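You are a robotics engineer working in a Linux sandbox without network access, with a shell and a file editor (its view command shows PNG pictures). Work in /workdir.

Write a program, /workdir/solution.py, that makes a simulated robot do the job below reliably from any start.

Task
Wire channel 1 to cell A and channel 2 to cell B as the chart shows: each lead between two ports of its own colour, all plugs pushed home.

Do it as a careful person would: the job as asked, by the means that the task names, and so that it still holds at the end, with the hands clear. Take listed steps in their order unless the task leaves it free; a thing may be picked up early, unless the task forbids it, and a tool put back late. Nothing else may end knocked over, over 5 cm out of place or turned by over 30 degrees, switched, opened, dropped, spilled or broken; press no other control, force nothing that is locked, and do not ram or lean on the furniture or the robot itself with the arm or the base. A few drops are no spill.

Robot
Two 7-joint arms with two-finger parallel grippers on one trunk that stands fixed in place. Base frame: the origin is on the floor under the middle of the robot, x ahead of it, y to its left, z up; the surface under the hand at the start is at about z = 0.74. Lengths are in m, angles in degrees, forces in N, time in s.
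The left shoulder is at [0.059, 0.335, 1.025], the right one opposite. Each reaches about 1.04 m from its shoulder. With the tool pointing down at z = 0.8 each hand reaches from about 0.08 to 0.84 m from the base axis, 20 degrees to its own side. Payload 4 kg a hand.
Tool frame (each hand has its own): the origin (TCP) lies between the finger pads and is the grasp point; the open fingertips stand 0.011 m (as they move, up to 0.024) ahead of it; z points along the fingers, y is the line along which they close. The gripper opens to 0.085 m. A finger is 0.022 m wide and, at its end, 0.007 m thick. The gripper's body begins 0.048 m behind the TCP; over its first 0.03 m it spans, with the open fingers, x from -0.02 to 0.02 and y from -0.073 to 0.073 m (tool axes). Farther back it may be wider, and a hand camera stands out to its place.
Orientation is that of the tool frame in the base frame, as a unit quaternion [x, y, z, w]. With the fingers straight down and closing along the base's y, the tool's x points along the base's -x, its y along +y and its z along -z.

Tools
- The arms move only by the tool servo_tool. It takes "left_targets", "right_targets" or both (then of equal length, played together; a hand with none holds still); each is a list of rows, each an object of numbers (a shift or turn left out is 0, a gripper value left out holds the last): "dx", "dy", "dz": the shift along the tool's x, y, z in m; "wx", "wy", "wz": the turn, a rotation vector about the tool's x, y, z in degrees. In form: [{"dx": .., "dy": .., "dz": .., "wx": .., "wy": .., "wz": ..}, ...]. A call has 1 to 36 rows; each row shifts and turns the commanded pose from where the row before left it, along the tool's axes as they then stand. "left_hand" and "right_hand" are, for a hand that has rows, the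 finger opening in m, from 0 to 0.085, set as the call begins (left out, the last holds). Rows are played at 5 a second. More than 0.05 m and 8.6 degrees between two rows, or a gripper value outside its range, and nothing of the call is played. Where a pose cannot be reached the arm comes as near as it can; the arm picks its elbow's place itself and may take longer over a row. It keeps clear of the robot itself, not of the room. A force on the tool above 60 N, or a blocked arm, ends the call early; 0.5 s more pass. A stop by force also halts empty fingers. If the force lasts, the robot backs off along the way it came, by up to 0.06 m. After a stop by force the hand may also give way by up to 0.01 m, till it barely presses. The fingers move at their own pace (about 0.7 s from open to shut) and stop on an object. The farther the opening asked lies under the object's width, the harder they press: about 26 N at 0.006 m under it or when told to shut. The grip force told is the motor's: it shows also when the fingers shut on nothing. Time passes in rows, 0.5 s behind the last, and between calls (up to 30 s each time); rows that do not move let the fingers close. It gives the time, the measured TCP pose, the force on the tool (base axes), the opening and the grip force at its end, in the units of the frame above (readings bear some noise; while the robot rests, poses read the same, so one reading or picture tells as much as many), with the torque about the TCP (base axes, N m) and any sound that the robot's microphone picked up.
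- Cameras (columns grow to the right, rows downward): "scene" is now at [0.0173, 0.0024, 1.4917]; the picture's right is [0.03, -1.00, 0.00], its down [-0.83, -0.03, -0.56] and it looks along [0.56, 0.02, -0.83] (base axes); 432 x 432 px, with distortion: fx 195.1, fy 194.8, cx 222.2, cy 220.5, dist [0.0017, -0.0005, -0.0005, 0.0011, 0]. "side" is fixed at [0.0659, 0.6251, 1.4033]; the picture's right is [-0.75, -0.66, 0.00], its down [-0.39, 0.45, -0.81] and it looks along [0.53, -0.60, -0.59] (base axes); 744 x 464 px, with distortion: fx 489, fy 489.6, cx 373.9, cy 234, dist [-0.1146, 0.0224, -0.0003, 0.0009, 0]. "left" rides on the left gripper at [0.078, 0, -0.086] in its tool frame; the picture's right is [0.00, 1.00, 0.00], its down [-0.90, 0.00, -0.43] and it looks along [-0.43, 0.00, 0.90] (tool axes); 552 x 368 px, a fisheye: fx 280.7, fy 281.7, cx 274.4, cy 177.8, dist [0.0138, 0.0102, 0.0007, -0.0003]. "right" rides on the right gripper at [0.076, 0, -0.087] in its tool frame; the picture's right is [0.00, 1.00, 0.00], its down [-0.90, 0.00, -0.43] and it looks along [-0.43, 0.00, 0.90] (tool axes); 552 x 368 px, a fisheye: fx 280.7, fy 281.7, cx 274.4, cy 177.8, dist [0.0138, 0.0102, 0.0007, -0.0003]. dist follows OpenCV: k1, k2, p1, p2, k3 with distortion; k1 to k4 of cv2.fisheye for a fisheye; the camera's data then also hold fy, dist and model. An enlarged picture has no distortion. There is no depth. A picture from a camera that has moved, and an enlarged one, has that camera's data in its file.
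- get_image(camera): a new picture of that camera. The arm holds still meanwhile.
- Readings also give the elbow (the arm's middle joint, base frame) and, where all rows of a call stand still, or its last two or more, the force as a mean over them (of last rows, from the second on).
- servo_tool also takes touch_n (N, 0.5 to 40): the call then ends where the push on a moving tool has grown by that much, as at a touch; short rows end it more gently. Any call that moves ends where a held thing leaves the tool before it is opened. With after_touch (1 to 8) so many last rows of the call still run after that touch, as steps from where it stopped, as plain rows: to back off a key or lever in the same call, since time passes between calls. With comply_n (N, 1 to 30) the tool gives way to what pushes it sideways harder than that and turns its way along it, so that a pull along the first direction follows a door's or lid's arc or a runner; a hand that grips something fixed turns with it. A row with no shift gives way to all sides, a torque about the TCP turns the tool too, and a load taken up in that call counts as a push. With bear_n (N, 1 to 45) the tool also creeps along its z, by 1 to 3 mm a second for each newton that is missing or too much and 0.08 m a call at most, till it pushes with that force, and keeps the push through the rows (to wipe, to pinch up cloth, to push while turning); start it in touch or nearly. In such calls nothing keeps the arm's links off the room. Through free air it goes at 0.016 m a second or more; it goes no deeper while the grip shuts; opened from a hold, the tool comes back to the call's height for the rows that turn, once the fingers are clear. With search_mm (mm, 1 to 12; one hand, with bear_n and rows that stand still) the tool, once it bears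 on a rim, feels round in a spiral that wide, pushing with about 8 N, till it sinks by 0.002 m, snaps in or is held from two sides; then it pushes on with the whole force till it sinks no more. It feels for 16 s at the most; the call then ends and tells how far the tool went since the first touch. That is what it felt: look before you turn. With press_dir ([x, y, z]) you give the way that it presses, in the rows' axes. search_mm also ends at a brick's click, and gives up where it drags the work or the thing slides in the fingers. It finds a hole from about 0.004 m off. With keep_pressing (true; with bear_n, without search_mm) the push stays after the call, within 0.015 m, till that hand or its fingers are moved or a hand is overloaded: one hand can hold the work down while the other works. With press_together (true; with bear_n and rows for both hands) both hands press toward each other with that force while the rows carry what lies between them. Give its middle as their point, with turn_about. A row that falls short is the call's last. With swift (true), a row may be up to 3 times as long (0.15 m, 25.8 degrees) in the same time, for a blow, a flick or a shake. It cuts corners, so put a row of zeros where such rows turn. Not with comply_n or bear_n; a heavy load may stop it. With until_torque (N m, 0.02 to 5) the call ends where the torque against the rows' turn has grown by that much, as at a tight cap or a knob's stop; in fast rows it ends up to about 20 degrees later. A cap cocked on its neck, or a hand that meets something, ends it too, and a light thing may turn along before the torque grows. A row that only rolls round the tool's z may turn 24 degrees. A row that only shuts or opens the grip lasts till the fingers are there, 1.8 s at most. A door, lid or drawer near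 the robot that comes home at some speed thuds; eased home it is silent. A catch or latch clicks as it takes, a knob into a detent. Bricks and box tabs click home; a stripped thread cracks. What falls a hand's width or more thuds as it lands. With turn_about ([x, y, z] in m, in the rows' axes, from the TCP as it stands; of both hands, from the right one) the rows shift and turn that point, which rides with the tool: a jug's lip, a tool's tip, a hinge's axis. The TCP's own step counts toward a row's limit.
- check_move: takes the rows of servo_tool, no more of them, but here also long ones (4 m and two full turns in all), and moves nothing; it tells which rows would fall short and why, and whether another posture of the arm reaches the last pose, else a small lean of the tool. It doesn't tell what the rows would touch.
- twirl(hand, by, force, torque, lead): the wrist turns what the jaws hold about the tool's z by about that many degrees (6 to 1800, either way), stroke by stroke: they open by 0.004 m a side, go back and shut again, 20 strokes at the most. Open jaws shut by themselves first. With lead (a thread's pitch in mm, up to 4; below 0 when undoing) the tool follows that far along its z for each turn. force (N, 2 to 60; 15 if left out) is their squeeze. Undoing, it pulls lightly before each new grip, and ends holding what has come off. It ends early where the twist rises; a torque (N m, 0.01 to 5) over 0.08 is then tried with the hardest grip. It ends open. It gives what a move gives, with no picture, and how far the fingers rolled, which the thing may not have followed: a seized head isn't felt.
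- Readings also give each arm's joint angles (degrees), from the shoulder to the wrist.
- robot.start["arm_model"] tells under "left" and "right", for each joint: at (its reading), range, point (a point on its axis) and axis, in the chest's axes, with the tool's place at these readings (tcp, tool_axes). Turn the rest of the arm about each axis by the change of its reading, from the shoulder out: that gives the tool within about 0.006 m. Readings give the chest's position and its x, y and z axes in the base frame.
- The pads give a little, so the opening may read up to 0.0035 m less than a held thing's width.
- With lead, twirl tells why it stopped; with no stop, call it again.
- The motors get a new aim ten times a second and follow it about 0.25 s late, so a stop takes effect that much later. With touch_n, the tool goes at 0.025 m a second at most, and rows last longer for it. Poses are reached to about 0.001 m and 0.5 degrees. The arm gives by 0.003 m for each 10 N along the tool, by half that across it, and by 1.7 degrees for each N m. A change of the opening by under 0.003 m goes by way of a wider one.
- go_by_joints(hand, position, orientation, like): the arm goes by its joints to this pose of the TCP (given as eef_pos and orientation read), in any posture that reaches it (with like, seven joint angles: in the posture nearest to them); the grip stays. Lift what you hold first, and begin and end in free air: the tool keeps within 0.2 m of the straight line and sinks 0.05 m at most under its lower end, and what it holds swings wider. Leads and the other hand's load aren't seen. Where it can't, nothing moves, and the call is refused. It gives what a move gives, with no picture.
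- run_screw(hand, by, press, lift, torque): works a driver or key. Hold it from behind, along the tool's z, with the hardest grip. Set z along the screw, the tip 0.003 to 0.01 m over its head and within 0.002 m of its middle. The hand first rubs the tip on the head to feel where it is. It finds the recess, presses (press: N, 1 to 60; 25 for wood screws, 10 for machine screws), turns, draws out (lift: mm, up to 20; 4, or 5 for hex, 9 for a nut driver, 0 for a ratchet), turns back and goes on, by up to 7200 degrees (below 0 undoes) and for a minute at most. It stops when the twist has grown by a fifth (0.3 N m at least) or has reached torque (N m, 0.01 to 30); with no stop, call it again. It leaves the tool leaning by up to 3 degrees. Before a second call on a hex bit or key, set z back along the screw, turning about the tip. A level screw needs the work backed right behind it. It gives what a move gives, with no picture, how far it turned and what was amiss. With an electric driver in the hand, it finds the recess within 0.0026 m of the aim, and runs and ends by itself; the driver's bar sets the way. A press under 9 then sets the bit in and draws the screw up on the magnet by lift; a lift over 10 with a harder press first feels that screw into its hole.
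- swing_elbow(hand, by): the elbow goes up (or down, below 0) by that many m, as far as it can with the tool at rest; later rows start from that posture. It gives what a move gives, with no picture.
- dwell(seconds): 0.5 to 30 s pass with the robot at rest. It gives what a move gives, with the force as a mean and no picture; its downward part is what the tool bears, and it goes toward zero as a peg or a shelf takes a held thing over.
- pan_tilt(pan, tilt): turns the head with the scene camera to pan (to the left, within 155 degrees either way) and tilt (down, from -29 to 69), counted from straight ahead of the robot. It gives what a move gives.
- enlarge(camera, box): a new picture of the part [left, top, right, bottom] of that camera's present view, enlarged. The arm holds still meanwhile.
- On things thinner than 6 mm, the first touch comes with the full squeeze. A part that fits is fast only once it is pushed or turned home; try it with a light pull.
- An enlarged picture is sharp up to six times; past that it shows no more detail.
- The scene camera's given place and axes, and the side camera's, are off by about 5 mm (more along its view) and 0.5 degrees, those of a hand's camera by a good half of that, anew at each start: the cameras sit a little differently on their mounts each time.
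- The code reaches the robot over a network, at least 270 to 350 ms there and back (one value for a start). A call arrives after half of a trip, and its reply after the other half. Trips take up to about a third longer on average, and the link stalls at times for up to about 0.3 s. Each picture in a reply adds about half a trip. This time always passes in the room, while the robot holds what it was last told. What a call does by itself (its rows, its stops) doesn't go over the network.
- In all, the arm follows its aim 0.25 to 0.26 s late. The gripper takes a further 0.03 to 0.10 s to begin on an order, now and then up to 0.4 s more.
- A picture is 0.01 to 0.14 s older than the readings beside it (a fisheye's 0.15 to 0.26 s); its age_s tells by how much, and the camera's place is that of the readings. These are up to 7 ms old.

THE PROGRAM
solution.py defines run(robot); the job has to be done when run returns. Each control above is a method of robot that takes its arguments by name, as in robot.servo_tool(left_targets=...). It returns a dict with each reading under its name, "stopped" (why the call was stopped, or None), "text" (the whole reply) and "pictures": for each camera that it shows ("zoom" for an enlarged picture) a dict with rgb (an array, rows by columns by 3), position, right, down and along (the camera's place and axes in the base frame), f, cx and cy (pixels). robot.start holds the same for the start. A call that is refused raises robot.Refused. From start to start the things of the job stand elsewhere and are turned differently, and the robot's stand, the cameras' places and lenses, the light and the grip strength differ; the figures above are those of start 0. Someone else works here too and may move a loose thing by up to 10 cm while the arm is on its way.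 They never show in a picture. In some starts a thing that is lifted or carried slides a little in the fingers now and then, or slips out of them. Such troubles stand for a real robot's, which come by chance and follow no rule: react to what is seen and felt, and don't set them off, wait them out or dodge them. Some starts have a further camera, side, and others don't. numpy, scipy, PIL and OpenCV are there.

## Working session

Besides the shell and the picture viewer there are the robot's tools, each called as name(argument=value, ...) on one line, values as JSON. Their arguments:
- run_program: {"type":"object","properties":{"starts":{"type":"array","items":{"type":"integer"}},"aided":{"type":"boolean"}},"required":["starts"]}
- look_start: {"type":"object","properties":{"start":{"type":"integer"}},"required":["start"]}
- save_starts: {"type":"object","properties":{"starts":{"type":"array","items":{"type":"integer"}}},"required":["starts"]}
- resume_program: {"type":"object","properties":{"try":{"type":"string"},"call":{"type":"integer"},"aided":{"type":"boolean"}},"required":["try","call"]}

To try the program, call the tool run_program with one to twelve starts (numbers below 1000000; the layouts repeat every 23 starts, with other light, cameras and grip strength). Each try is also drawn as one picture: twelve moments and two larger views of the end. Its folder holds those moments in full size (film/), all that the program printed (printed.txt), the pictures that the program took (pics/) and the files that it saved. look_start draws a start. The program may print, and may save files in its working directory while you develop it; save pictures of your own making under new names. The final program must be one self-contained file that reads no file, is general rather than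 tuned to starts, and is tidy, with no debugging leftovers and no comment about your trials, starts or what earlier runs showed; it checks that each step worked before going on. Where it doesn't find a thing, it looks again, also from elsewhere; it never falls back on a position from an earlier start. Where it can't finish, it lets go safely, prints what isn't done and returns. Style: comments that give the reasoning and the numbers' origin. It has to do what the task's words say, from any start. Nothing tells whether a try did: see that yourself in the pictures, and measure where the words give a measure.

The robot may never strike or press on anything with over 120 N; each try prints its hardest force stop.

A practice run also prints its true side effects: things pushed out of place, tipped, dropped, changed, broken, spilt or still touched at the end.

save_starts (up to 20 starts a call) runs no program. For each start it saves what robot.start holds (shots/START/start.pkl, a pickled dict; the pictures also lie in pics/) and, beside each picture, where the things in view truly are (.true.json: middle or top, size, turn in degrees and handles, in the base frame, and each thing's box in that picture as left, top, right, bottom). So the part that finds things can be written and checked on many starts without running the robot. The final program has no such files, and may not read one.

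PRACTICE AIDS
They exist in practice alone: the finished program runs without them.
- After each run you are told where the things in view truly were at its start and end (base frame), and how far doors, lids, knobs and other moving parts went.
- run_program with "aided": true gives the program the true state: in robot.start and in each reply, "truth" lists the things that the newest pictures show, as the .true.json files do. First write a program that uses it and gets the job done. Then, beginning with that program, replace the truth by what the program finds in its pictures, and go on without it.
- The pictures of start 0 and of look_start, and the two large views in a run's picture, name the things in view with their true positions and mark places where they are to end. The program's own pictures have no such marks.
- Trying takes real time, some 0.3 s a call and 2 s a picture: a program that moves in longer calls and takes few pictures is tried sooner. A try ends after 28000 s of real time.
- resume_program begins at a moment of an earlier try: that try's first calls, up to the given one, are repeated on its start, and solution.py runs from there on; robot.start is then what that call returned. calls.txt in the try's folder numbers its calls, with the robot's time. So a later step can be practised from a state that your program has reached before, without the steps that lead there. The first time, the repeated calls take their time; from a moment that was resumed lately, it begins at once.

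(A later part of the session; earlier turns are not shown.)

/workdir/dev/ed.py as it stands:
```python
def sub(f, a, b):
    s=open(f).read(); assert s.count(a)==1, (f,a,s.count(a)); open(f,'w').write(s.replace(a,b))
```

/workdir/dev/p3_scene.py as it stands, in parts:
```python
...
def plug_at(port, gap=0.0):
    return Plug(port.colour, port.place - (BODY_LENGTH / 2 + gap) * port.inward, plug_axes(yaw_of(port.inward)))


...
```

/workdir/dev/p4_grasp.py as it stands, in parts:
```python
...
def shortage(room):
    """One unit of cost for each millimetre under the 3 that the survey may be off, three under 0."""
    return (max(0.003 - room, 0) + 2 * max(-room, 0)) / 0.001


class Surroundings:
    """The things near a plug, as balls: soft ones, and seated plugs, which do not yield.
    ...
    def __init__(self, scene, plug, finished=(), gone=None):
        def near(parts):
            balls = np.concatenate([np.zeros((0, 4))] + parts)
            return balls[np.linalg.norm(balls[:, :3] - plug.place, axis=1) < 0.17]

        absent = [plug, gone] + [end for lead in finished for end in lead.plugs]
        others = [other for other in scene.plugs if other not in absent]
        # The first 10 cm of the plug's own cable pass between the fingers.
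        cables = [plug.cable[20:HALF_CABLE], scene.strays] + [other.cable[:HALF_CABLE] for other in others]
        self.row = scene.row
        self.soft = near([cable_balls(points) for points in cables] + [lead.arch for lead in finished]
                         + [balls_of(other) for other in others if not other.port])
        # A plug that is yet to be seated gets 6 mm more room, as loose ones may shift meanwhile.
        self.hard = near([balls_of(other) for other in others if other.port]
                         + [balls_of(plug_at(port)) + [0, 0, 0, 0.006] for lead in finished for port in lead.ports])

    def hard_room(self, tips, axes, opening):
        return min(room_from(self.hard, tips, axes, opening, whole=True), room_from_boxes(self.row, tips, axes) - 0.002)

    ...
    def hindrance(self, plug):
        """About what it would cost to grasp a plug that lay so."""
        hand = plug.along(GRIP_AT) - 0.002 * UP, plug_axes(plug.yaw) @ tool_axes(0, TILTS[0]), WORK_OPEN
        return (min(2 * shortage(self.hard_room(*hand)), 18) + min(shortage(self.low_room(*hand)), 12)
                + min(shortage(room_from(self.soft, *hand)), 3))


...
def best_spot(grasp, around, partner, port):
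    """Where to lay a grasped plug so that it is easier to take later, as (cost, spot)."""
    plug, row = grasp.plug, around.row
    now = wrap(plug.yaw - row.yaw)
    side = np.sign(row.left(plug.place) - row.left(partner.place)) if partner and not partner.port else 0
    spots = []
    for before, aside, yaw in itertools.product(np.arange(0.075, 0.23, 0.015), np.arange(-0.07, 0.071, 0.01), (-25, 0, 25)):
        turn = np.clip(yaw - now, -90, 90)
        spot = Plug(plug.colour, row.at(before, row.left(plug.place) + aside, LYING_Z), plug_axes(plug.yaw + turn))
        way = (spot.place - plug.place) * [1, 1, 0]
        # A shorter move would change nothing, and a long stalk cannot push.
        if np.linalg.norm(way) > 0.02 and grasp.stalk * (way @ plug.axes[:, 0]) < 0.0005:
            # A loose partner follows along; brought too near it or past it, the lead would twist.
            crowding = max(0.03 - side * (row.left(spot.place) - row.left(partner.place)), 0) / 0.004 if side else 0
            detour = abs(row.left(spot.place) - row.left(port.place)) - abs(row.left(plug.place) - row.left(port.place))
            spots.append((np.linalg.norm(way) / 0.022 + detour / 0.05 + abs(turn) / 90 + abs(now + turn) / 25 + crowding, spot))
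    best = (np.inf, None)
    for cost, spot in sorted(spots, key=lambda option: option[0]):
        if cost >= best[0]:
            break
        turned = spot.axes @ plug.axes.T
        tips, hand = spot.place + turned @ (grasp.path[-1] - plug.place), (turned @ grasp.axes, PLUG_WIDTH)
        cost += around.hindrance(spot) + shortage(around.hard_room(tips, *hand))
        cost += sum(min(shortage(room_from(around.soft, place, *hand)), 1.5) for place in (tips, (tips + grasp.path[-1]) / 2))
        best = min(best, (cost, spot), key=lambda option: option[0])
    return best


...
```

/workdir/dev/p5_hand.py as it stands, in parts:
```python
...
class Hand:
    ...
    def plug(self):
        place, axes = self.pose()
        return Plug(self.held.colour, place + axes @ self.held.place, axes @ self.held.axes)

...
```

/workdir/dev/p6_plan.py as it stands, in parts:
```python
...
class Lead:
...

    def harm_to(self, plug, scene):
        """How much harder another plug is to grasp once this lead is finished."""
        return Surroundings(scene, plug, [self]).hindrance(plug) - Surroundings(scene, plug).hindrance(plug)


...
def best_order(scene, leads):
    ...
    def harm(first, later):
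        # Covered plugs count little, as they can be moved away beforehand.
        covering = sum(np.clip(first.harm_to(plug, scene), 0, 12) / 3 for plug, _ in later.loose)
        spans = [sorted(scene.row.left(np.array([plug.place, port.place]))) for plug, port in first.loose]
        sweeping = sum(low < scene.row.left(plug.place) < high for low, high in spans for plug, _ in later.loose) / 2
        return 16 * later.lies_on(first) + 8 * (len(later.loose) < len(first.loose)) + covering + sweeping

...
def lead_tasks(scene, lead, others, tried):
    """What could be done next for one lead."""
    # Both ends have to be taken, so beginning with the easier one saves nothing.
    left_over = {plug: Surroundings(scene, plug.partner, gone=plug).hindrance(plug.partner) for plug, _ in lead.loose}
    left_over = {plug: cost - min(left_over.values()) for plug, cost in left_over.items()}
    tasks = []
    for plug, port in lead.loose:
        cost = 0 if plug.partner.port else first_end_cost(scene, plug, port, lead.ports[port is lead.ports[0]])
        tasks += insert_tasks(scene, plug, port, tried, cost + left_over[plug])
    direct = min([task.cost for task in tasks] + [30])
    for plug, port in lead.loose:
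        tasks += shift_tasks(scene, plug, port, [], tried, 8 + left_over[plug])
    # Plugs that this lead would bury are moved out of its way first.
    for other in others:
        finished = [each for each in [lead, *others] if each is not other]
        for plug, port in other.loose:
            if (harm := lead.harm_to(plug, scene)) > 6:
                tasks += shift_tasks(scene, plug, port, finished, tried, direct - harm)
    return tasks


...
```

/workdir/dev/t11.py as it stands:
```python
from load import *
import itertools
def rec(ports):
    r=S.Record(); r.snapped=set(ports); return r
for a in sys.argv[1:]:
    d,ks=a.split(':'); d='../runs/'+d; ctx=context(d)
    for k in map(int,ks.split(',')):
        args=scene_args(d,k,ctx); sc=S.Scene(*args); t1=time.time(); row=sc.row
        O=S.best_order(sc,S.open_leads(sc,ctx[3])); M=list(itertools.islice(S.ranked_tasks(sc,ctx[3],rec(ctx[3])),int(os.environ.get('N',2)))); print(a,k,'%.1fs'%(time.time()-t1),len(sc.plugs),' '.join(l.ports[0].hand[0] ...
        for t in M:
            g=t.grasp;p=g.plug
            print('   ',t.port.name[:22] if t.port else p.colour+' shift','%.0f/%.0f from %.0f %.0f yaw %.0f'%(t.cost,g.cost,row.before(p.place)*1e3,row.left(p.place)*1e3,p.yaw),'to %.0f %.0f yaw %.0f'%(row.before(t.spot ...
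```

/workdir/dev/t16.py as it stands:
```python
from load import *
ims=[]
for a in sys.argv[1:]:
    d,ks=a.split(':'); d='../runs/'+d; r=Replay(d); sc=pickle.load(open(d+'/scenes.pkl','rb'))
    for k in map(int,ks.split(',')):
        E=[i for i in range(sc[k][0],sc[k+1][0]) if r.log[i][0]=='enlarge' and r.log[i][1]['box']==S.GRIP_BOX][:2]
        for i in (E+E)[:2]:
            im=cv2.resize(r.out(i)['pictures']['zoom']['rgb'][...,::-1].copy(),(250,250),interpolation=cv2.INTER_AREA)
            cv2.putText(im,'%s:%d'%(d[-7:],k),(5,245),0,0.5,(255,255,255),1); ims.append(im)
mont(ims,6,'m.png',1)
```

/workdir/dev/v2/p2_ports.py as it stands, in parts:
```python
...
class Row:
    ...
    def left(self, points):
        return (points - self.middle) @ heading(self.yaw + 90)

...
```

View /workdir/dev/m.png

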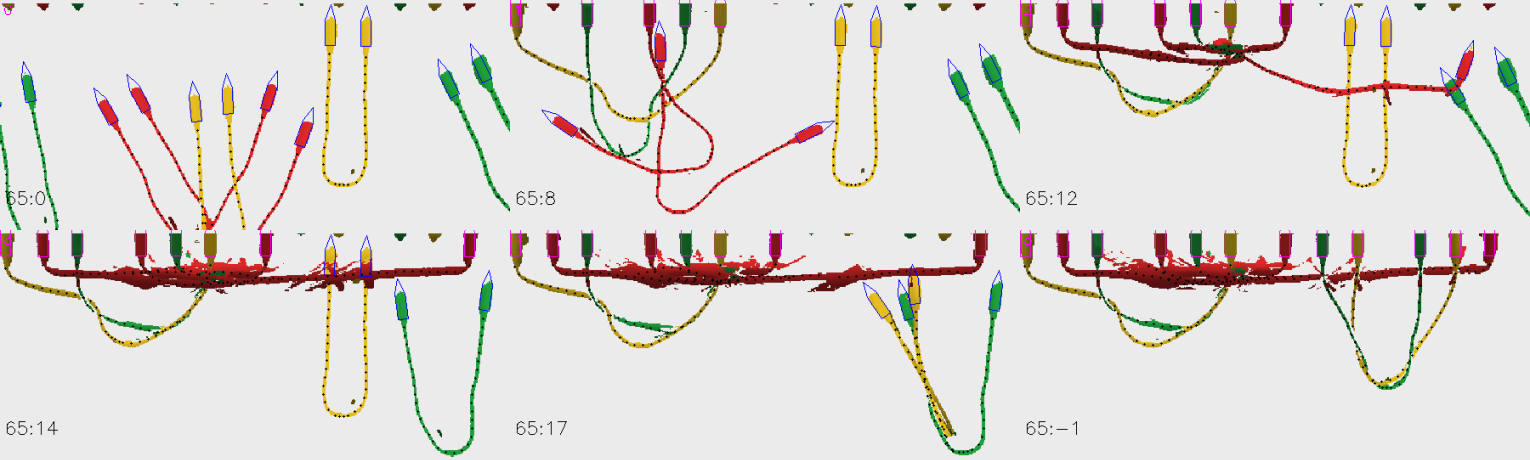

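```bash
cd /workdir/dev; export OMP_NUM_THREADS=1 OPENBLAS_NUM_THREADS=1
python3 - <<'E'
from ed import sub
sub('p6_plan.py','''    def harm_to(self, plug, scene):
        """How much harder another plug is to grasp once this lead is finished."""
        return Surroundings(scene, plug, [self]).hindrance(plug) - Surroundings(scene, plug).hindrance(plug)
''','''    def hooking_cost(self, plug, port):
        """Lifted out of this lead's arch and taken to the other side, a plug would hook both leads taut."""
        first, second = (own.place for own in self.ports)
        between = (plug.place - first) @ (plug.place - second - ((plug.place - first) @ port.inward) * port.inward) < 0
        return 10 * (port.hand != self.ports[0].hand and between and (self.arch[:, :3] @ port.inward).min() < plug.place @ port.inward)

    def harm_to(self, plug, port, scene):
        """How much harder another plug is to bring to its port once this lead is finished."""
        return (Surroundings(scene, plug, [self]).hindrance(plug) - Surroundings(scene, plug).hindrance(plug)
                + self.hooking_cost(plug, port))
''')
sub('p6_plan.py','''        first, second = (own.place for own in self.ports)
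        between = (plug.place - first) @ (plug.place - second - ((plug.place - first) @ port.inward) * port.inward) < 0
        return 10 * (port.hand != self.ports[0].hand and between and (self.arch[:, :3] @ port.inward).min() < plug.place @ port.inward)
''','''        ahead, left, _ = ((self.arch[:, :3] - plug.place) @ plug_at(port).axes).T
        return 10 * (port.hand != self.ports[0].hand and left.min() < 0 < left.max() and ahead.min() < 0)
''')
sub('p6_plan.py',"first.harm_to(plug, scene), 0, 12) / 3 for plug, _ in later.loose)","first.harm_to(plug, port, scene), 0, 12) / 3 for plug, port in later.loose)")
sub('p6_plan.py',"lead.harm_to(plug, scene)","lead.harm_to(plug, port, scene)")
sub('p4_grasp.py',"        self.row = scene.row\n","        self.row, self.finished = scene.row, finished\n")
sub('p4_grasp.py',"        cost += around.hindrance(spot) + shortage(around.hard_room(tips, *hand))\n","        cost += around.hindrance(spot) + shortage(around.hard_room(tips, *hand))\n        cost += max([0] + [lead.hooking_cost(spot, port) for lead in around.finished])\n")
E
python3 sm.py 013_start65 | head -10 | cut -c1-100; N=2 python3 t11.py 013_start65:0,1,2 013_start44:0 013_start49:0 013_start59:0
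for a in 1012:8 45:5 1019:13 57:14 1012:1 55:10; do s=${a%:*}; k=${a#*:}; awk "/^S$k /{f=1;next} /^S/{f=0} f" ../runs/013_start$s/notes.txt | cut -c1-150; done; python3 t16.py 013_start1012:8,1 013_start45:5 013_start1019:13 013_start57:14 013_start55:10;  python3 t14.py ../runs/013_start*
```

```text
== 013_start65
S0:0 red shift left 131 154 yaw 29 to 165 204 yaw -0 c-6/0
S1:0 red shift left 107 119 yaw 23 to 75 119 yaw -0 c-12/0
S2:0 yellow ch1 left 118 12 yaw 1 c1/0 +
S3:1 yellow cell A left 69 88 yaw 3 c0/0 +
S4:2 green shift left 104 247 yaw 10 to 75 187 yaw -0 c-11/0
S5:2 green ch1 left 75 185 yaw -2 c5/4 entry [ -3. -28.] +
S6:3 green cell A left 98 296 yaw 51 c0/0 +
S7:4 red ch1 left 63 138 z7 yaw 40 p9 c2/1 tilt 9 open 17 +
S8:5 red cell A left 147 216 z5 yaw 55 p4 c0/0 tilt 14 +
013_start65:0,1,2 0 5.2s 12 lY lR rY rR lG rG
    red shift -15/0 from 116 115 yaw 28 to 195 75 yaw -0 0.026 [-3. -0.] stalk 0
    red shift -14/0 from 116 115 yaw 28 to 195 75 yaw -0 0.026 [-3. -0.] stalk 0
013_start65:0,1,2 1 2.0s 12 lY lG lR rY rR rG
    red shift -12/0 from 107 119 yaw 23 to 75 119 yaw -0 0.026 [-3. -0.] stalk 0
    red shift -12/0 from 107 119 yaw 23 to 75 119 yaw -0 0.026 [-3. -0.] stalk 0
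013_start65:0,1,2 2 1.1s 12 lY lG lR rY rR rG
    yellow port of channel 1/0 from 118 12 yaw 1  0.026 [-3.  0.] stalk 0
    yellow port of channel 1/0 from 118 12 yaw 1  0.026 [-3.  0.] stalk 0
013_start44:0 0 2.4s 12 lR rG rY rR lY lG
    green shift -17/0 from 45 243 yaw 19 to 75 193 yaw -0 0.026 [-3. -0.] stalk 0
    green shift -17/0 from 45 243 yaw 19 to 75 193 yaw -0 0.026 [-3. -0.] stalk 0
013_start49:0 0 1.2s 12 lG lR rY rG rR lY
    green port of channel  1/0 from 101 229 yaw 4  0.026 [-3.  0.] stalk 0
    green port of channel  2/0 from 101 229 yaw 4  0.026 [-3.  0.] stalk 0
013_start59:0 0 1.1s 12 lR lG rG rR lY rY
    red port of cell A 1/0 from 164 90 yaw -6  0.026 [-3.  0.] stalk 0
    red port of cell A 2/0 from 164 90 yaw -6  0.026 [-3.  0.] stalk 0
T red cell B  right from 58 -51 z6 yaw 47 p-0  cost 7/5 tilt 28 open 26 entry [-13.  20.] back 0 stalk 0
  grip [-0.2 -1.4  0.2] 0.0124
  ref [-2.9 -1.2 -0. ] 0.1
  held [ 1.8 -1.6  3.9] pitch -6.8 -0.5 0.11
  in [34.7  4.9 -5.9] [0.0376, 0.0048, 0.0014] None [-0.2  0.7  0.6] 496.6
  ! the plug fell out of its port.
T red ch1  left from 32 181 z6 yaw 6 p-0  cost 5/5 tilt 28 open 26 entry [-13. -20.] back 0 stalk 0
  grip [-0.2  0.  -0.4] 0.0119
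  ref [-0.9  0.5 -0. ] 0.13
  held [1.3 0.1 3. ] pitch -8.8 -0.0 0.13
  in [36.6  3.5 -5.2] [0.0376, 0.0043, 0.0015] None [-0.2 -0.5  0.1] 342.1
  ! the plug fell out of its port.
T yellow ch2  right from 31 -105 z6 yaw 18 p-0  cost 1/1 tilt 28 open 26 entry [-3. -0.] back 0 stalk 0
  grip [-1.2 -1.1 -0.8] 0.0124
  ref [-0.2 -1.4 -0. ] 0.06
  held [ 1.3 -1.5  2.7] pitch -12.3 2.4 0.11
  in [ 3.4 -0.9 -1.4] [0.0001, -0.0007, -0.0002] None [-6.8 -0.6 -0.6] 730.3
  held [-0.2 -1.8 -0.2] pitch -0.7 2.4 0.32
  in [0.2 0.5 7.2] [0.0003, -0.0003, 0.0071] None [-7.8  3.   0.4] 755.3
  ! the pin did not find its hole.
T yellow ch2  right from 72 -26 z6 yaw 54 p-0  cost 3/3 tilt 18 open 26 entry [-3. 28.] back 0 stalk 0
  grip [1.2 0.6 0.6] 0.0118
  ref [-7.5  0.2 -0. ] 0.05
  held [-0.1 -0.9 -0.1] pitch -0.5 2.4 0.09
  ! held like this the plug cannot be pushed home.
T red ch1  left from 136 140 z6 yaw -2 p-0  cost 4/3 tilt 28 open 26 entry [-3.  0.] back 0 stalk 0
  grip [ 1.4 -0.   0.3] 0.012
  ref [ 1.  -0.3  0. ] 0.06
  stop [-0.3  0.3  1. ] stopped in row 12 (left hand): the held thing left the tool; the commanded pose is now the
  ! the plug slipped out on the way.
T yellow cell A  left from 58 113 z5 yaw 26 p6  cost 5/5 tilt 12 open 20 entry [-4. 36.] back 0 stalk 0
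  grip [1.3 0.3 0.5] 0.0118
  ref [ 1.3 -0.2 -0. ] 0.08
  stop [ 0.4  0.7 -0.1] stopped in row 15 (left hand): the held thing left the tool; the commanded pose is now the
  ! the plug slipped out on the way.
tart1012 []
tart1017 []
tart1019 []
_start44 []
_start45 [(275, 'r', [0.0, -1.0, -0.0, -3.0])]
_start49 []
_start52 [(179, 'l', [-1.0, -1.0, 4.0, -1.0]), (343, 'r', [0.0, -1.0, -0.0, -3.0])]
_start55 []
_start57 []
_start59 [(384, 'r', [0.0, -0.0, 1.0, -4.0])]
_start61 []
_start65 [(366, 'r', [1.0, 0.0, 1.0, 5.0])]
```

View /workdir/dev/m.png

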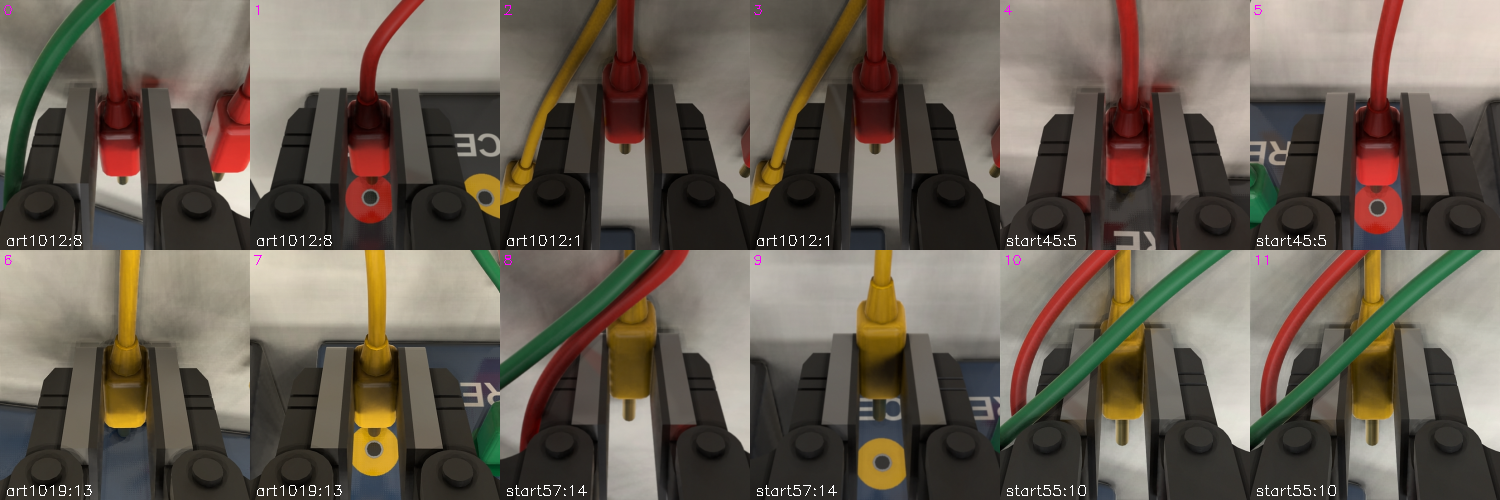

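```bash
cd /workdir/dev && ls && cat build.sh && wc -l p*.py && cat p1_base.py p2_ports.py
```

```text
a.txt
b.txt
build.sh
c.txt
cam.py
ed.py
gather.py
h0.png
h1.png
l.txt
lib0.py
load.py
m.png
m2.png
m3.png
mont.py
old_p4.py
old_p5.py
p1_base.py
p2_ports.py
p3_scene.py
p4_grasp.py
p5_hand.py
p6_plan.py
prof
rec.py
replay.py
sm.py
t10.py
t11.py
t12.py
t13.py
t14.py
t15.py
t16.py
t17.py
t18.py
t19.py
t2.py
t20.py
t21.py
t22.py
t3.py
t4.py
t5.py
t6.py
t7.py
t8.py
t9.py
t_ba.py
t_dims.py
t_scene.py
v1
v2
#!/bin/sh
cd /workdir/dev
if [ -n "$1" ]; then cat p[0-9]_*.py $1 > ../solution.py; else cat p[0-9]_*.py | grep -v '#DEBUG' > ../solution.py; fi
python3 -m py_compile ../solution.py && wc -l ../solution.py
  232 p1_base.py
  179 p2_ports.py
  460 p3_scene.py
  216 p4_grasp.py
  292 p5_hand.py
  275 p6_plan.py
 1654 total
"""Wires channel 1 to cell A and channel 2 to cell B with six banana patch leads.

The chart joins WE to WE (red), RE to RE (green) and CE to CE (yellow). Seen from the robot the
ports stand in one row: cell A, channel 1, channel 2, cell B. The left hand serves the left six
ports and the right hand the right six.

The program measures the ports, and with them how each hand camera sits on its mount. Then, for
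every plug, it surveys the table anew in stereo, follows the cables to see which plugs belong
together, chooses a plug and a free grasp, and feels the plug into its port until it snaps home.
Lengths are in metres, angles in degrees, forces in newtons.
"""
import itertools
from collections import Counter
from dataclasses import dataclass, replace

import cv2
import numpy as np
from scipy.ndimage import median_filter
from scipy.optimize import least_squares
from scipy.spatial.transform import Rotation

HANDS = ("left", "right")
SIDE = {"left": 1, "right": -1}
UP = np.array([0.0, 0.0, 1.0])

# The equipment, measured in close pictures.
TABLE_Z = 0.74
BENCH_DEPTH = 0.30
PORT_Z = TABLE_Z + 0.045
BOX_TOP_Z = TABLE_Z + 0.097
CELL_TOP_Z = TABLE_Z + 0.135
RING_RADIUS = 0.009
PORT_PITCH = 0.042
# Middles of the four port triples, to the left of the row's middle; only a guide for finding them.
TRIPLE_OFFSETS = np.array([0.2325, 0.0755, -0.0755, -0.2325])
PLUG_WIDTH = 0.012
BODY_LENGTH = 0.030
PIN_LENGTH = 0.018
SLEEVE_LENGTH = 0.010
CABLE_RADIUS = 0.0018
CABLE_LENGTH = 0.345
LYING_Z = TABLE_Z + PLUG_WIDTH / 2
# From the middle of a plug's body to the tip of its pin, and back to where its cable starts.
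TIP_AHEAD = BODY_LENGTH / 2 + PIN_LENGTH
TAIL_BEHIND = BODY_LENGTH / 2 + SLEEVE_LENGTH

# After white balance: hue, its tolerance, and the saturation of a pixel that the colour half
# covers on the pale bench. Brass pins count as yellow.
HUES = {"red": (1, 17, 0.30), "green": (145, 30, 0.18), "yellow": (45, 13, 0.32)}
COLOURS = tuple(HUES)

# The hand: nominal camera place in the tool frame, its lean from the tool's z, and how far the
# nearly shut fingertips stand ahead of the TCP.
CAMERA_IN_TOOL = np.array([0.077, 0.0, -0.0866])
CAMERA_LEAN = 25.5
FINGER_AHEAD = 0.024
FINGER_WIDTH = 0.022
WIDE_OPEN = 0.085

# Parts of a hand camera's picture. Enlarged pictures are sharper and free of distortion.
WIDE_BOX = [96, 0, 456, 240]
GRIP_BOX = [211, 160, 341, 290]


def unit(vector):
    return vector / np.linalg.norm(vector, axis=-1, keepdims=True)


def rot(axis, degrees):
    return Rotation.from_euler(axis, degrees, degrees=True).as_matrix()


def heading(yaw):
    return np.array([np.cos(np.radians(yaw)), np.sin(np.radians(yaw)), 0.0])


def yaw_of(direction):
    return float(np.degrees(np.arctan2(direction[1], direction[0])))


def wrap(degrees):
    return (degrees + 180) % 360 - 180


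def tool_axes(yaw, tilt):
    """The tool pointing down, leant by `tilt` so that the fingers point a little toward `yaw`."""
    return rot("z", yaw) @ rot("y", 180 - tilt)


def camera_pose(place, axes):
    """The tool pose that puts the hand camera at `place`."""
    return place - axes @ CAMERA_IN_TOOL, axes


class GiveUp(Exception):
    """The job cannot go on; the message says why."""


# ------------------------------------------------------------------------------------ pictures

class View:
    """An enlarged picture of a hand camera: pinhole geometry and colour classes."""

    def __init__(self, picture, white, mount):
        rgb = np.asarray(picture["rgb"], np.float32)
        self.focal = float(picture["f"])
        self.centre = np.array([picture["cx"], picture["cy"]], float)
        self.told_origin = np.array(picture["position"], float)
        told = np.array([picture["right"], picture["down"], picture["along"]], float).T
        self.told_axes = Rotation.from_matrix(told).as_matrix()
        self.remount(mount)

        if white is None:
            # The bench is the brightest grey thing in a wide picture, so it shows the colour cast.
            darkest = rgb.min(axis=2)
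            white = np.median(rgb[darkest >= np.percentile(darkest, 80)], axis=0)
        self.white = white
        balanced = cv2.GaussianBlur(rgb, (0, 0), 0.6) / white
        hue, saturation, self.value = cv2.split(cv2.cvtColor(balanced, cv2.COLOR_RGB2HSV))
        self.chroma = saturation * self.value
        # Dark pixels have a noisy hue, so a colour also needs some chroma.
        lit = np.clip((self.chroma - 0.04) / 0.04, 0, 1)
        self.cover = {colour: lit * (np.abs(wrap(hue - middle)) < spread) * np.clip(saturation / half - 0.5, 0, 1)
                      for colour, (middle, spread, half) in HUES.items()}

    def remount(self, mount):
        """Corrects the told pose by a shift and a rotation vector, both in the camera's axes."""
        self.origin = self.told_origin + self.told_axes @ mount[:3]
        self.axes = self.told_axes @ Rotation.from_rotvec(mount[3:]).as_matrix()

    def project(self, points):
        local = (points - self.origin) @ self.axes
        return local[..., :2] / np.maximum(local[..., 2:], 1e-3) * self.focal + self.centre

    def scale(self, points):
        """Pixels per metre at points."""
        return self.focal / np.maximum((points - self.origin) @ self.axes[:, 2], 1e-3)

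    def ray(self, pixel):
        return unit(self.axes @ np.append((pixel - self.centre) / self.focal, 1.0))

    def shows(self, point, margin=0):
        pixel = self.project(point)
        return bool(np.all(pixel > margin) and np.all(pixel < np.array(self.value.shape[::-1]) - margin))

    def rectify(self, image, corner, right, down, size):
        """Resamples `image` on the world grid corner + column * right + row * down."""
        lens = np.array([[self.focal, 0, self.centre[0]], [0, self.focal, self.centre[1]], [0, 0, 1]])
        homography = lens @ self.axes.T @ np.column_stack([right, down, corner - self.origin])
        return cv2.warpPerspective(image, homography, size, flags=cv2.INTER_LINEAR | cv2.WARP_INVERSE_MAP)


# -------------------------------------------------------------------------------------- motion

def rows_along(pose, waypoints, counts):
    """Servo rows that lead from `pose` through the waypoints, each leg in `count` equal rows."""
    place, axes = pose
    rows = []
    for (goal, goal_axes), count in zip(waypoints, counts):
        shift = (goal - place) / count
        turn = Rotation.from_matrix(axes.T @ goal_axes).as_rotvec(degrees=True) / count
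        for _ in range(count):
            values = np.concatenate([axes.T @ shift, turn])
            rows.append(dict(zip(("dx", "dy", "dz", "wx", "wy", "wz"), map(float, values))))
            axes = axes @ Rotation.from_rotvec(turn, degrees=True).as_matrix()
        place = goal
    return rows


def row_counts(pose, waypoints, step):
    """Rows needed for each leg; 7 degrees a row stays under the servo's limit of 8.6."""
    counts = []
    for (place, axes), (goal, goal_axes) in zip([pose] + waypoints, waypoints):
        angle = np.degrees(Rotation.from_matrix(axes.T @ goal_axes).magnitude())
        counts.append(int(max(1, np.ceil(np.linalg.norm(goal - place) / step), np.ceil(angle / 7))))
    return counts


class Rig:
    """The robot's hands and their cameras."""

    STILL = {"dx": 0.0}
    MOST_ROWS = 36

    def __init__(self, robot):
        self.robot = robot
        self.reading = robot.start
        self.white = dict.fromkeys(HANDS)
        self.mount = {hand: np.zeros(6) for hand in HANDS}

    def pose(self, hand):
        return (np.array(self.reading[hand + "_eef_pos"]),
                Rotation.from_quat(self.reading[hand + "_orientation"]).as_matrix())

    def force(self, hand):
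        return np.array(self.reading[hand + "_wrist_force"])

    def opening(self, hand):
        return self.reading[hand + "_gripper_width"]

    def servo(self, rows, **options):
        """Plays rows ({hand: rows}), in several calls if need be. False if it was stopped."""
        for first in range(0, len(next(iter(rows.values()))), self.MOST_ROWS):
            targets = {hand + "_targets": part[first:first + self.MOST_ROWS] for hand, part in rows.items()}
            self.reading = self.robot.servo_tool(**targets, **options)
            if self.reading["stopped"]:
                return False
        return True

    def move(self, paths, step=0.04, grip=None, rest=1, **options):
        """Leads hands through waypoints ({hand: [(place, axes), ...]}, of equal number) together."""
        counts = np.max([row_counts(self.pose(hand), path, step) for hand, path in paths.items()], axis=0)
        rows = {hand: rows_along(self.pose(hand), path, counts) + [self.STILL] * rest
                for hand, path in paths.items()}
        if grip is not None:
            options.update({hand + "_hand": grip for hand in paths})
        return self.servo(rows, **options)

    def settle(self, hand, goal, within):
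        """Joint friction leaves a move up to 2 mm short; small extra moves take that out."""
        for _ in range(3):
            if np.linalg.norm(self.pose(hand)[0] - goal[0]) > within:
                self.move({hand: [goal]})

    def grip(self, hand, opening):
        self.servo({hand: [self.STILL]}, **{hand + "_hand": opening})

    def look(self, hand, box):
        picture = self.robot.enlarge(camera=hand, box=box)["pictures"]["zoom"]
        view = View(picture, self.white[hand], self.mount[hand])
        self.white[hand] = view.white
        return view


# --------------------------------------------------------------------------------------- ports

@dataclass(eq=False)
class Port:
    name: str
    hand: str
    colour: str
    place: np.ndarray
    inward: np.ndarray


@dataclass
class Row:
    """The line of the ports: its middle and the direction into the boxes."""
    middle: np.ndarray
    yaw: float

    def at(self, before, left, z):
        """The point that lies `before` the boxes' faces and `left` of the row's middle."""
        place = self.middle - before * heading(self.yaw) + left * heading(self.yaw + 90)
        return np.array([place[0], place[1], z])

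    def before(self, points):
        return (self.middle - points) @ heading(self.yaw)

    def left(self, points):
        return (points - self.middle) @ heading(self.yaw + 90)

    def rest_pose(self, hand):
        """High up and out to the hand's own side, clear of the other hand's work."""
        return self.at(0.18, 0.42 * SIDE[hand], TABLE_Z + 0.29), tool_axes(self.yaw, 0)


def triple(middle, yaw):
    """The three ports about a middle one, from left to right."""
    return middle + np.outer([PORT_PITCH, 0, -PORT_PITCH], heading(yaw + 90))


def ring_blobs(view):
    """Places at port height of coloured blobs that have a ring's size and a dark surround."""
    places = []
    for colour in COLOURS:
        count, labels, stats, centres = cv2.connectedComponentsWithStats(np.uint8(view.cover[colour] > 0.5))
        for label in range(1, count):
            left, top, wide, high, area = stats[label]
            ray = view.ray(centres[label])
            if ray[2] > -0.15:
                continue
            place = view.origin + ray * (PORT_Z - view.origin[2]) / ray[2]
            across = 2 * RING_RADIUS * view.scale(place)
            around = np.s_[max(top - 4, 0):top + high + 4, max(left - 4, 0):left + wide + 4]
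            if (0.65 * across < max(wide, high) < 1.6 * across and area > 0.2 * across ** 2
                    and np.median(view.value[around][labels[around] != label]) < 0.6):
                places.append(place)
    return places


def fit_row(blobs):
    """The row of twelve ports that explains most blobs, and about how many ports it meets."""
    offsets = np.add.outer(TRIPLE_OFFSETS, [PORT_PITCH, 0, -PORT_PITCH]).ravel()
    best = (None, 0.0)
    for first, second in itertools.combinations(blobs, 2):
        span = first - second
        if np.linalg.norm(span) < 0.15 or abs(span[0]) > abs(span[1]):
            continue
        left = unit(span) * np.sign(span[1])
        for offset in offsets:
            ports = first + np.outer(offsets - offset, left)
            miss = np.linalg.norm(ports[:, None] - np.array(blobs), axis=2).min(axis=1)
            met = np.maximum(0, 1 - (miss / 0.018) ** 2).sum()
            if met > best[1]:
                best = (Row(ports.mean(axis=0), yaw_of(left) - 90), met)
    return best


def find_row(rig):
    """Looks ahead with both hands, then from other places, until the row is plain."""
    blobs = []
    for ahead, aside, tilt in ((0.50, 0.17, 25), (0.56, 0.25, 22), (0.44, 0.15, 12), (0.50, 0.36, 25)):
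        rig.move({hand: [(np.array([ahead, aside * SIDE[hand], TABLE_Z + 0.30]), tool_axes(0, tilt))]
                  for hand in HANDS}, grip=WIDE_OPEN, rest=2)
        for hand in HANDS:
            blobs += ring_blobs(rig.look(hand, WIDE_BOX))
        row, met = fit_row(blobs)
        # Half the row, shifted onto the other half, meets up to nine ports; so ask for more.
        if met > 9.5:
            return row
    raise GiveUp("the row of ports was not found")


def ring_in(view, guess, yaw):
    """Colour and pixel of the ring near `guess`, from its outline on the box's face, or None."""
    reach, grain = 0.022, 0.0004
    size = int(2 * reach / grain)
    right, down = grain * heading(yaw - 90), -grain * UP
    corner = guess - size / 2 * (right + down)
    chroma = view.rectify(view.chroma, corner, right, down, (size, size))
    for colour in COLOURS:
        mask = view.rectify(view.cover[colour], corner, right, down, (size, size)) > 0.5
        if mask.sum() * grain ** 2 < RING_RADIUS ** 2:
            continue
        # Reflections on the glossy face have the rings' hues but are much dimmer.
        mask &= chroma > 0.55 * np.percentile(chroma[mask], 75)
        for outline in cv2.findContours(np.uint8(mask), cv2.RETR_EXTERNAL, cv2.CHAIN_APPROX_NONE)[0]:
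            if len(outline) < 60:
                continue
            (column, line), diameters, _ = cv2.fitEllipse(outline)
            radii = np.array(diameters) * grain / 2
            fill = cv2.contourArea(outline) * grain ** 2 / (np.pi * radii.prod())
            if np.abs(radii - RING_RADIUS).max() < 0.0013 and abs(fill - 1) < 0.03:
                return colour, view.project(corner + column * right + line * down)
    return None


def adjust(views, middles, yaw):
    """Fits the camera's mounting error and two port triples to the rings seen in `views`.

    Returns the mounting error, the triples' middles, the row's yaw, the colours seen at each of
    the six ports and the mean miss in pixels.
    """
    guesses = np.concatenate([triple(middle, yaw) for middle in middles])
    seen = [(view, index, *ring) for view in views for index, guess in enumerate(guesses)
            if (ring := ring_in(view, guess, yaw))]

    def misses(x):
        for view in views:
            view.remount(x[:6])
        ports = np.concatenate([triple(np.append(xy, PORT_Z), x[10]) for xy in x[6:10].reshape(2, 2)])
        # The mount is told to about 3 mm and 0.3 degrees, a ring found to about 0.2 pixels.
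        return np.concatenate([view.project(ports[index]) - pixel for view, index, _, pixel in seen]
                              + [0.2 * x[:3] / 0.003, 0.2 * x[3:6] / 0.005])

    fit = least_squares(misses, np.concatenate([np.zeros(6), middles[:, :2].ravel(), [yaw]]),
                        x_scale=[0.001] * 10 + [0.1], loss="soft_l1", f_scale=0.4)
    colours = [[colour for _, at, colour, _ in seen if at == index] for index in range(6)]
    middles = np.column_stack([fit.x[6:10].reshape(2, 2), [PORT_Z] * 2])
    return fit.x[:6], middles, fit.x[10], colours, np.abs(misses(fit.x)).mean()


def measure_ports(rig, row, hand):
    """Finds the hand's six ports and calibrates its camera on them.

    The told camera pose is several millimetres off, more than a pin has room in its hole. That
    error turns with the hand while the ports stay put, so views from several sides separate them.
    """
    names = ("cell A", "channel 1") if hand == "left" else ("channel 2", "cell B")
    offsets = TRIPLE_OFFSETS[:2] if hand == "left" else TRIPLE_OFFSETS[2:]
    middles, yaw = np.array([row.at(0, offset, PORT_Z) for offset in offsets]), row.yaw
    other = HANDS[hand == "left"]
    # Turn of the hand, its tilt, and the camera's elevation and distance as seen from the ports.
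    stands = [(0, 10, 58, 0.27), (-28, 25, 44, 0.24), (0, 42, 28, 0.22), (28, 25, 44, 0.24),
              (14, 35, 36, 0.22), (-14, 18, 50, 0.23), (-18, 38, 32, 0.23)]
    views = []
    for turn, tilt, elevation, distance in stands:
        back = UP * np.sin(np.radians(elevation)) - heading(yaw + turn) * np.cos(np.radians(elevation))
        stand = camera_pose(middles.mean(axis=0) + distance * back, tool_axes(yaw + turn, tilt))
        rig.move({hand: [stand], other: [row.rest_pose(other)]}, rest=2)
        views.append(rig.look(hand, WIDE_BOX))
        if len(views) < 4:
            continue
        # The second pass looks for the rings again where the first one put them.
        for _ in range(2):
            rig.mount[hand], middles, yaw, seen, miss = adjust(views, middles, yaw)
        colours = [max(COLOURS, key=votes.count) for votes in seen]
        if (miss < 0.4 and sum(map(len, seen)) >= 18 and all(seen)
                and set(colours[:3]) == set(colours[3:]) == set(COLOURS)):
            places = np.concatenate([triple(middle, yaw) for middle in middles])
            return [Port(f"{colour} port of {names[index // 3]}", hand, colour, place, heading(yaw))
                    for index, (colour, place) in enumerate(zip(colours, places))]
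    raise GiveUp(f"the ports of {names[0]} and {names[1]} could not be measured")


def find_ports(rig):
    row = find_row(rig)
    ports = [port for hand in HANDS for port in measure_ports(rig, row, hand)]
    middle = np.mean([port.place for port in ports], axis=0)
    return Row(middle, yaw_of(ports[0].place - ports[-1].place) - 90), ports
```

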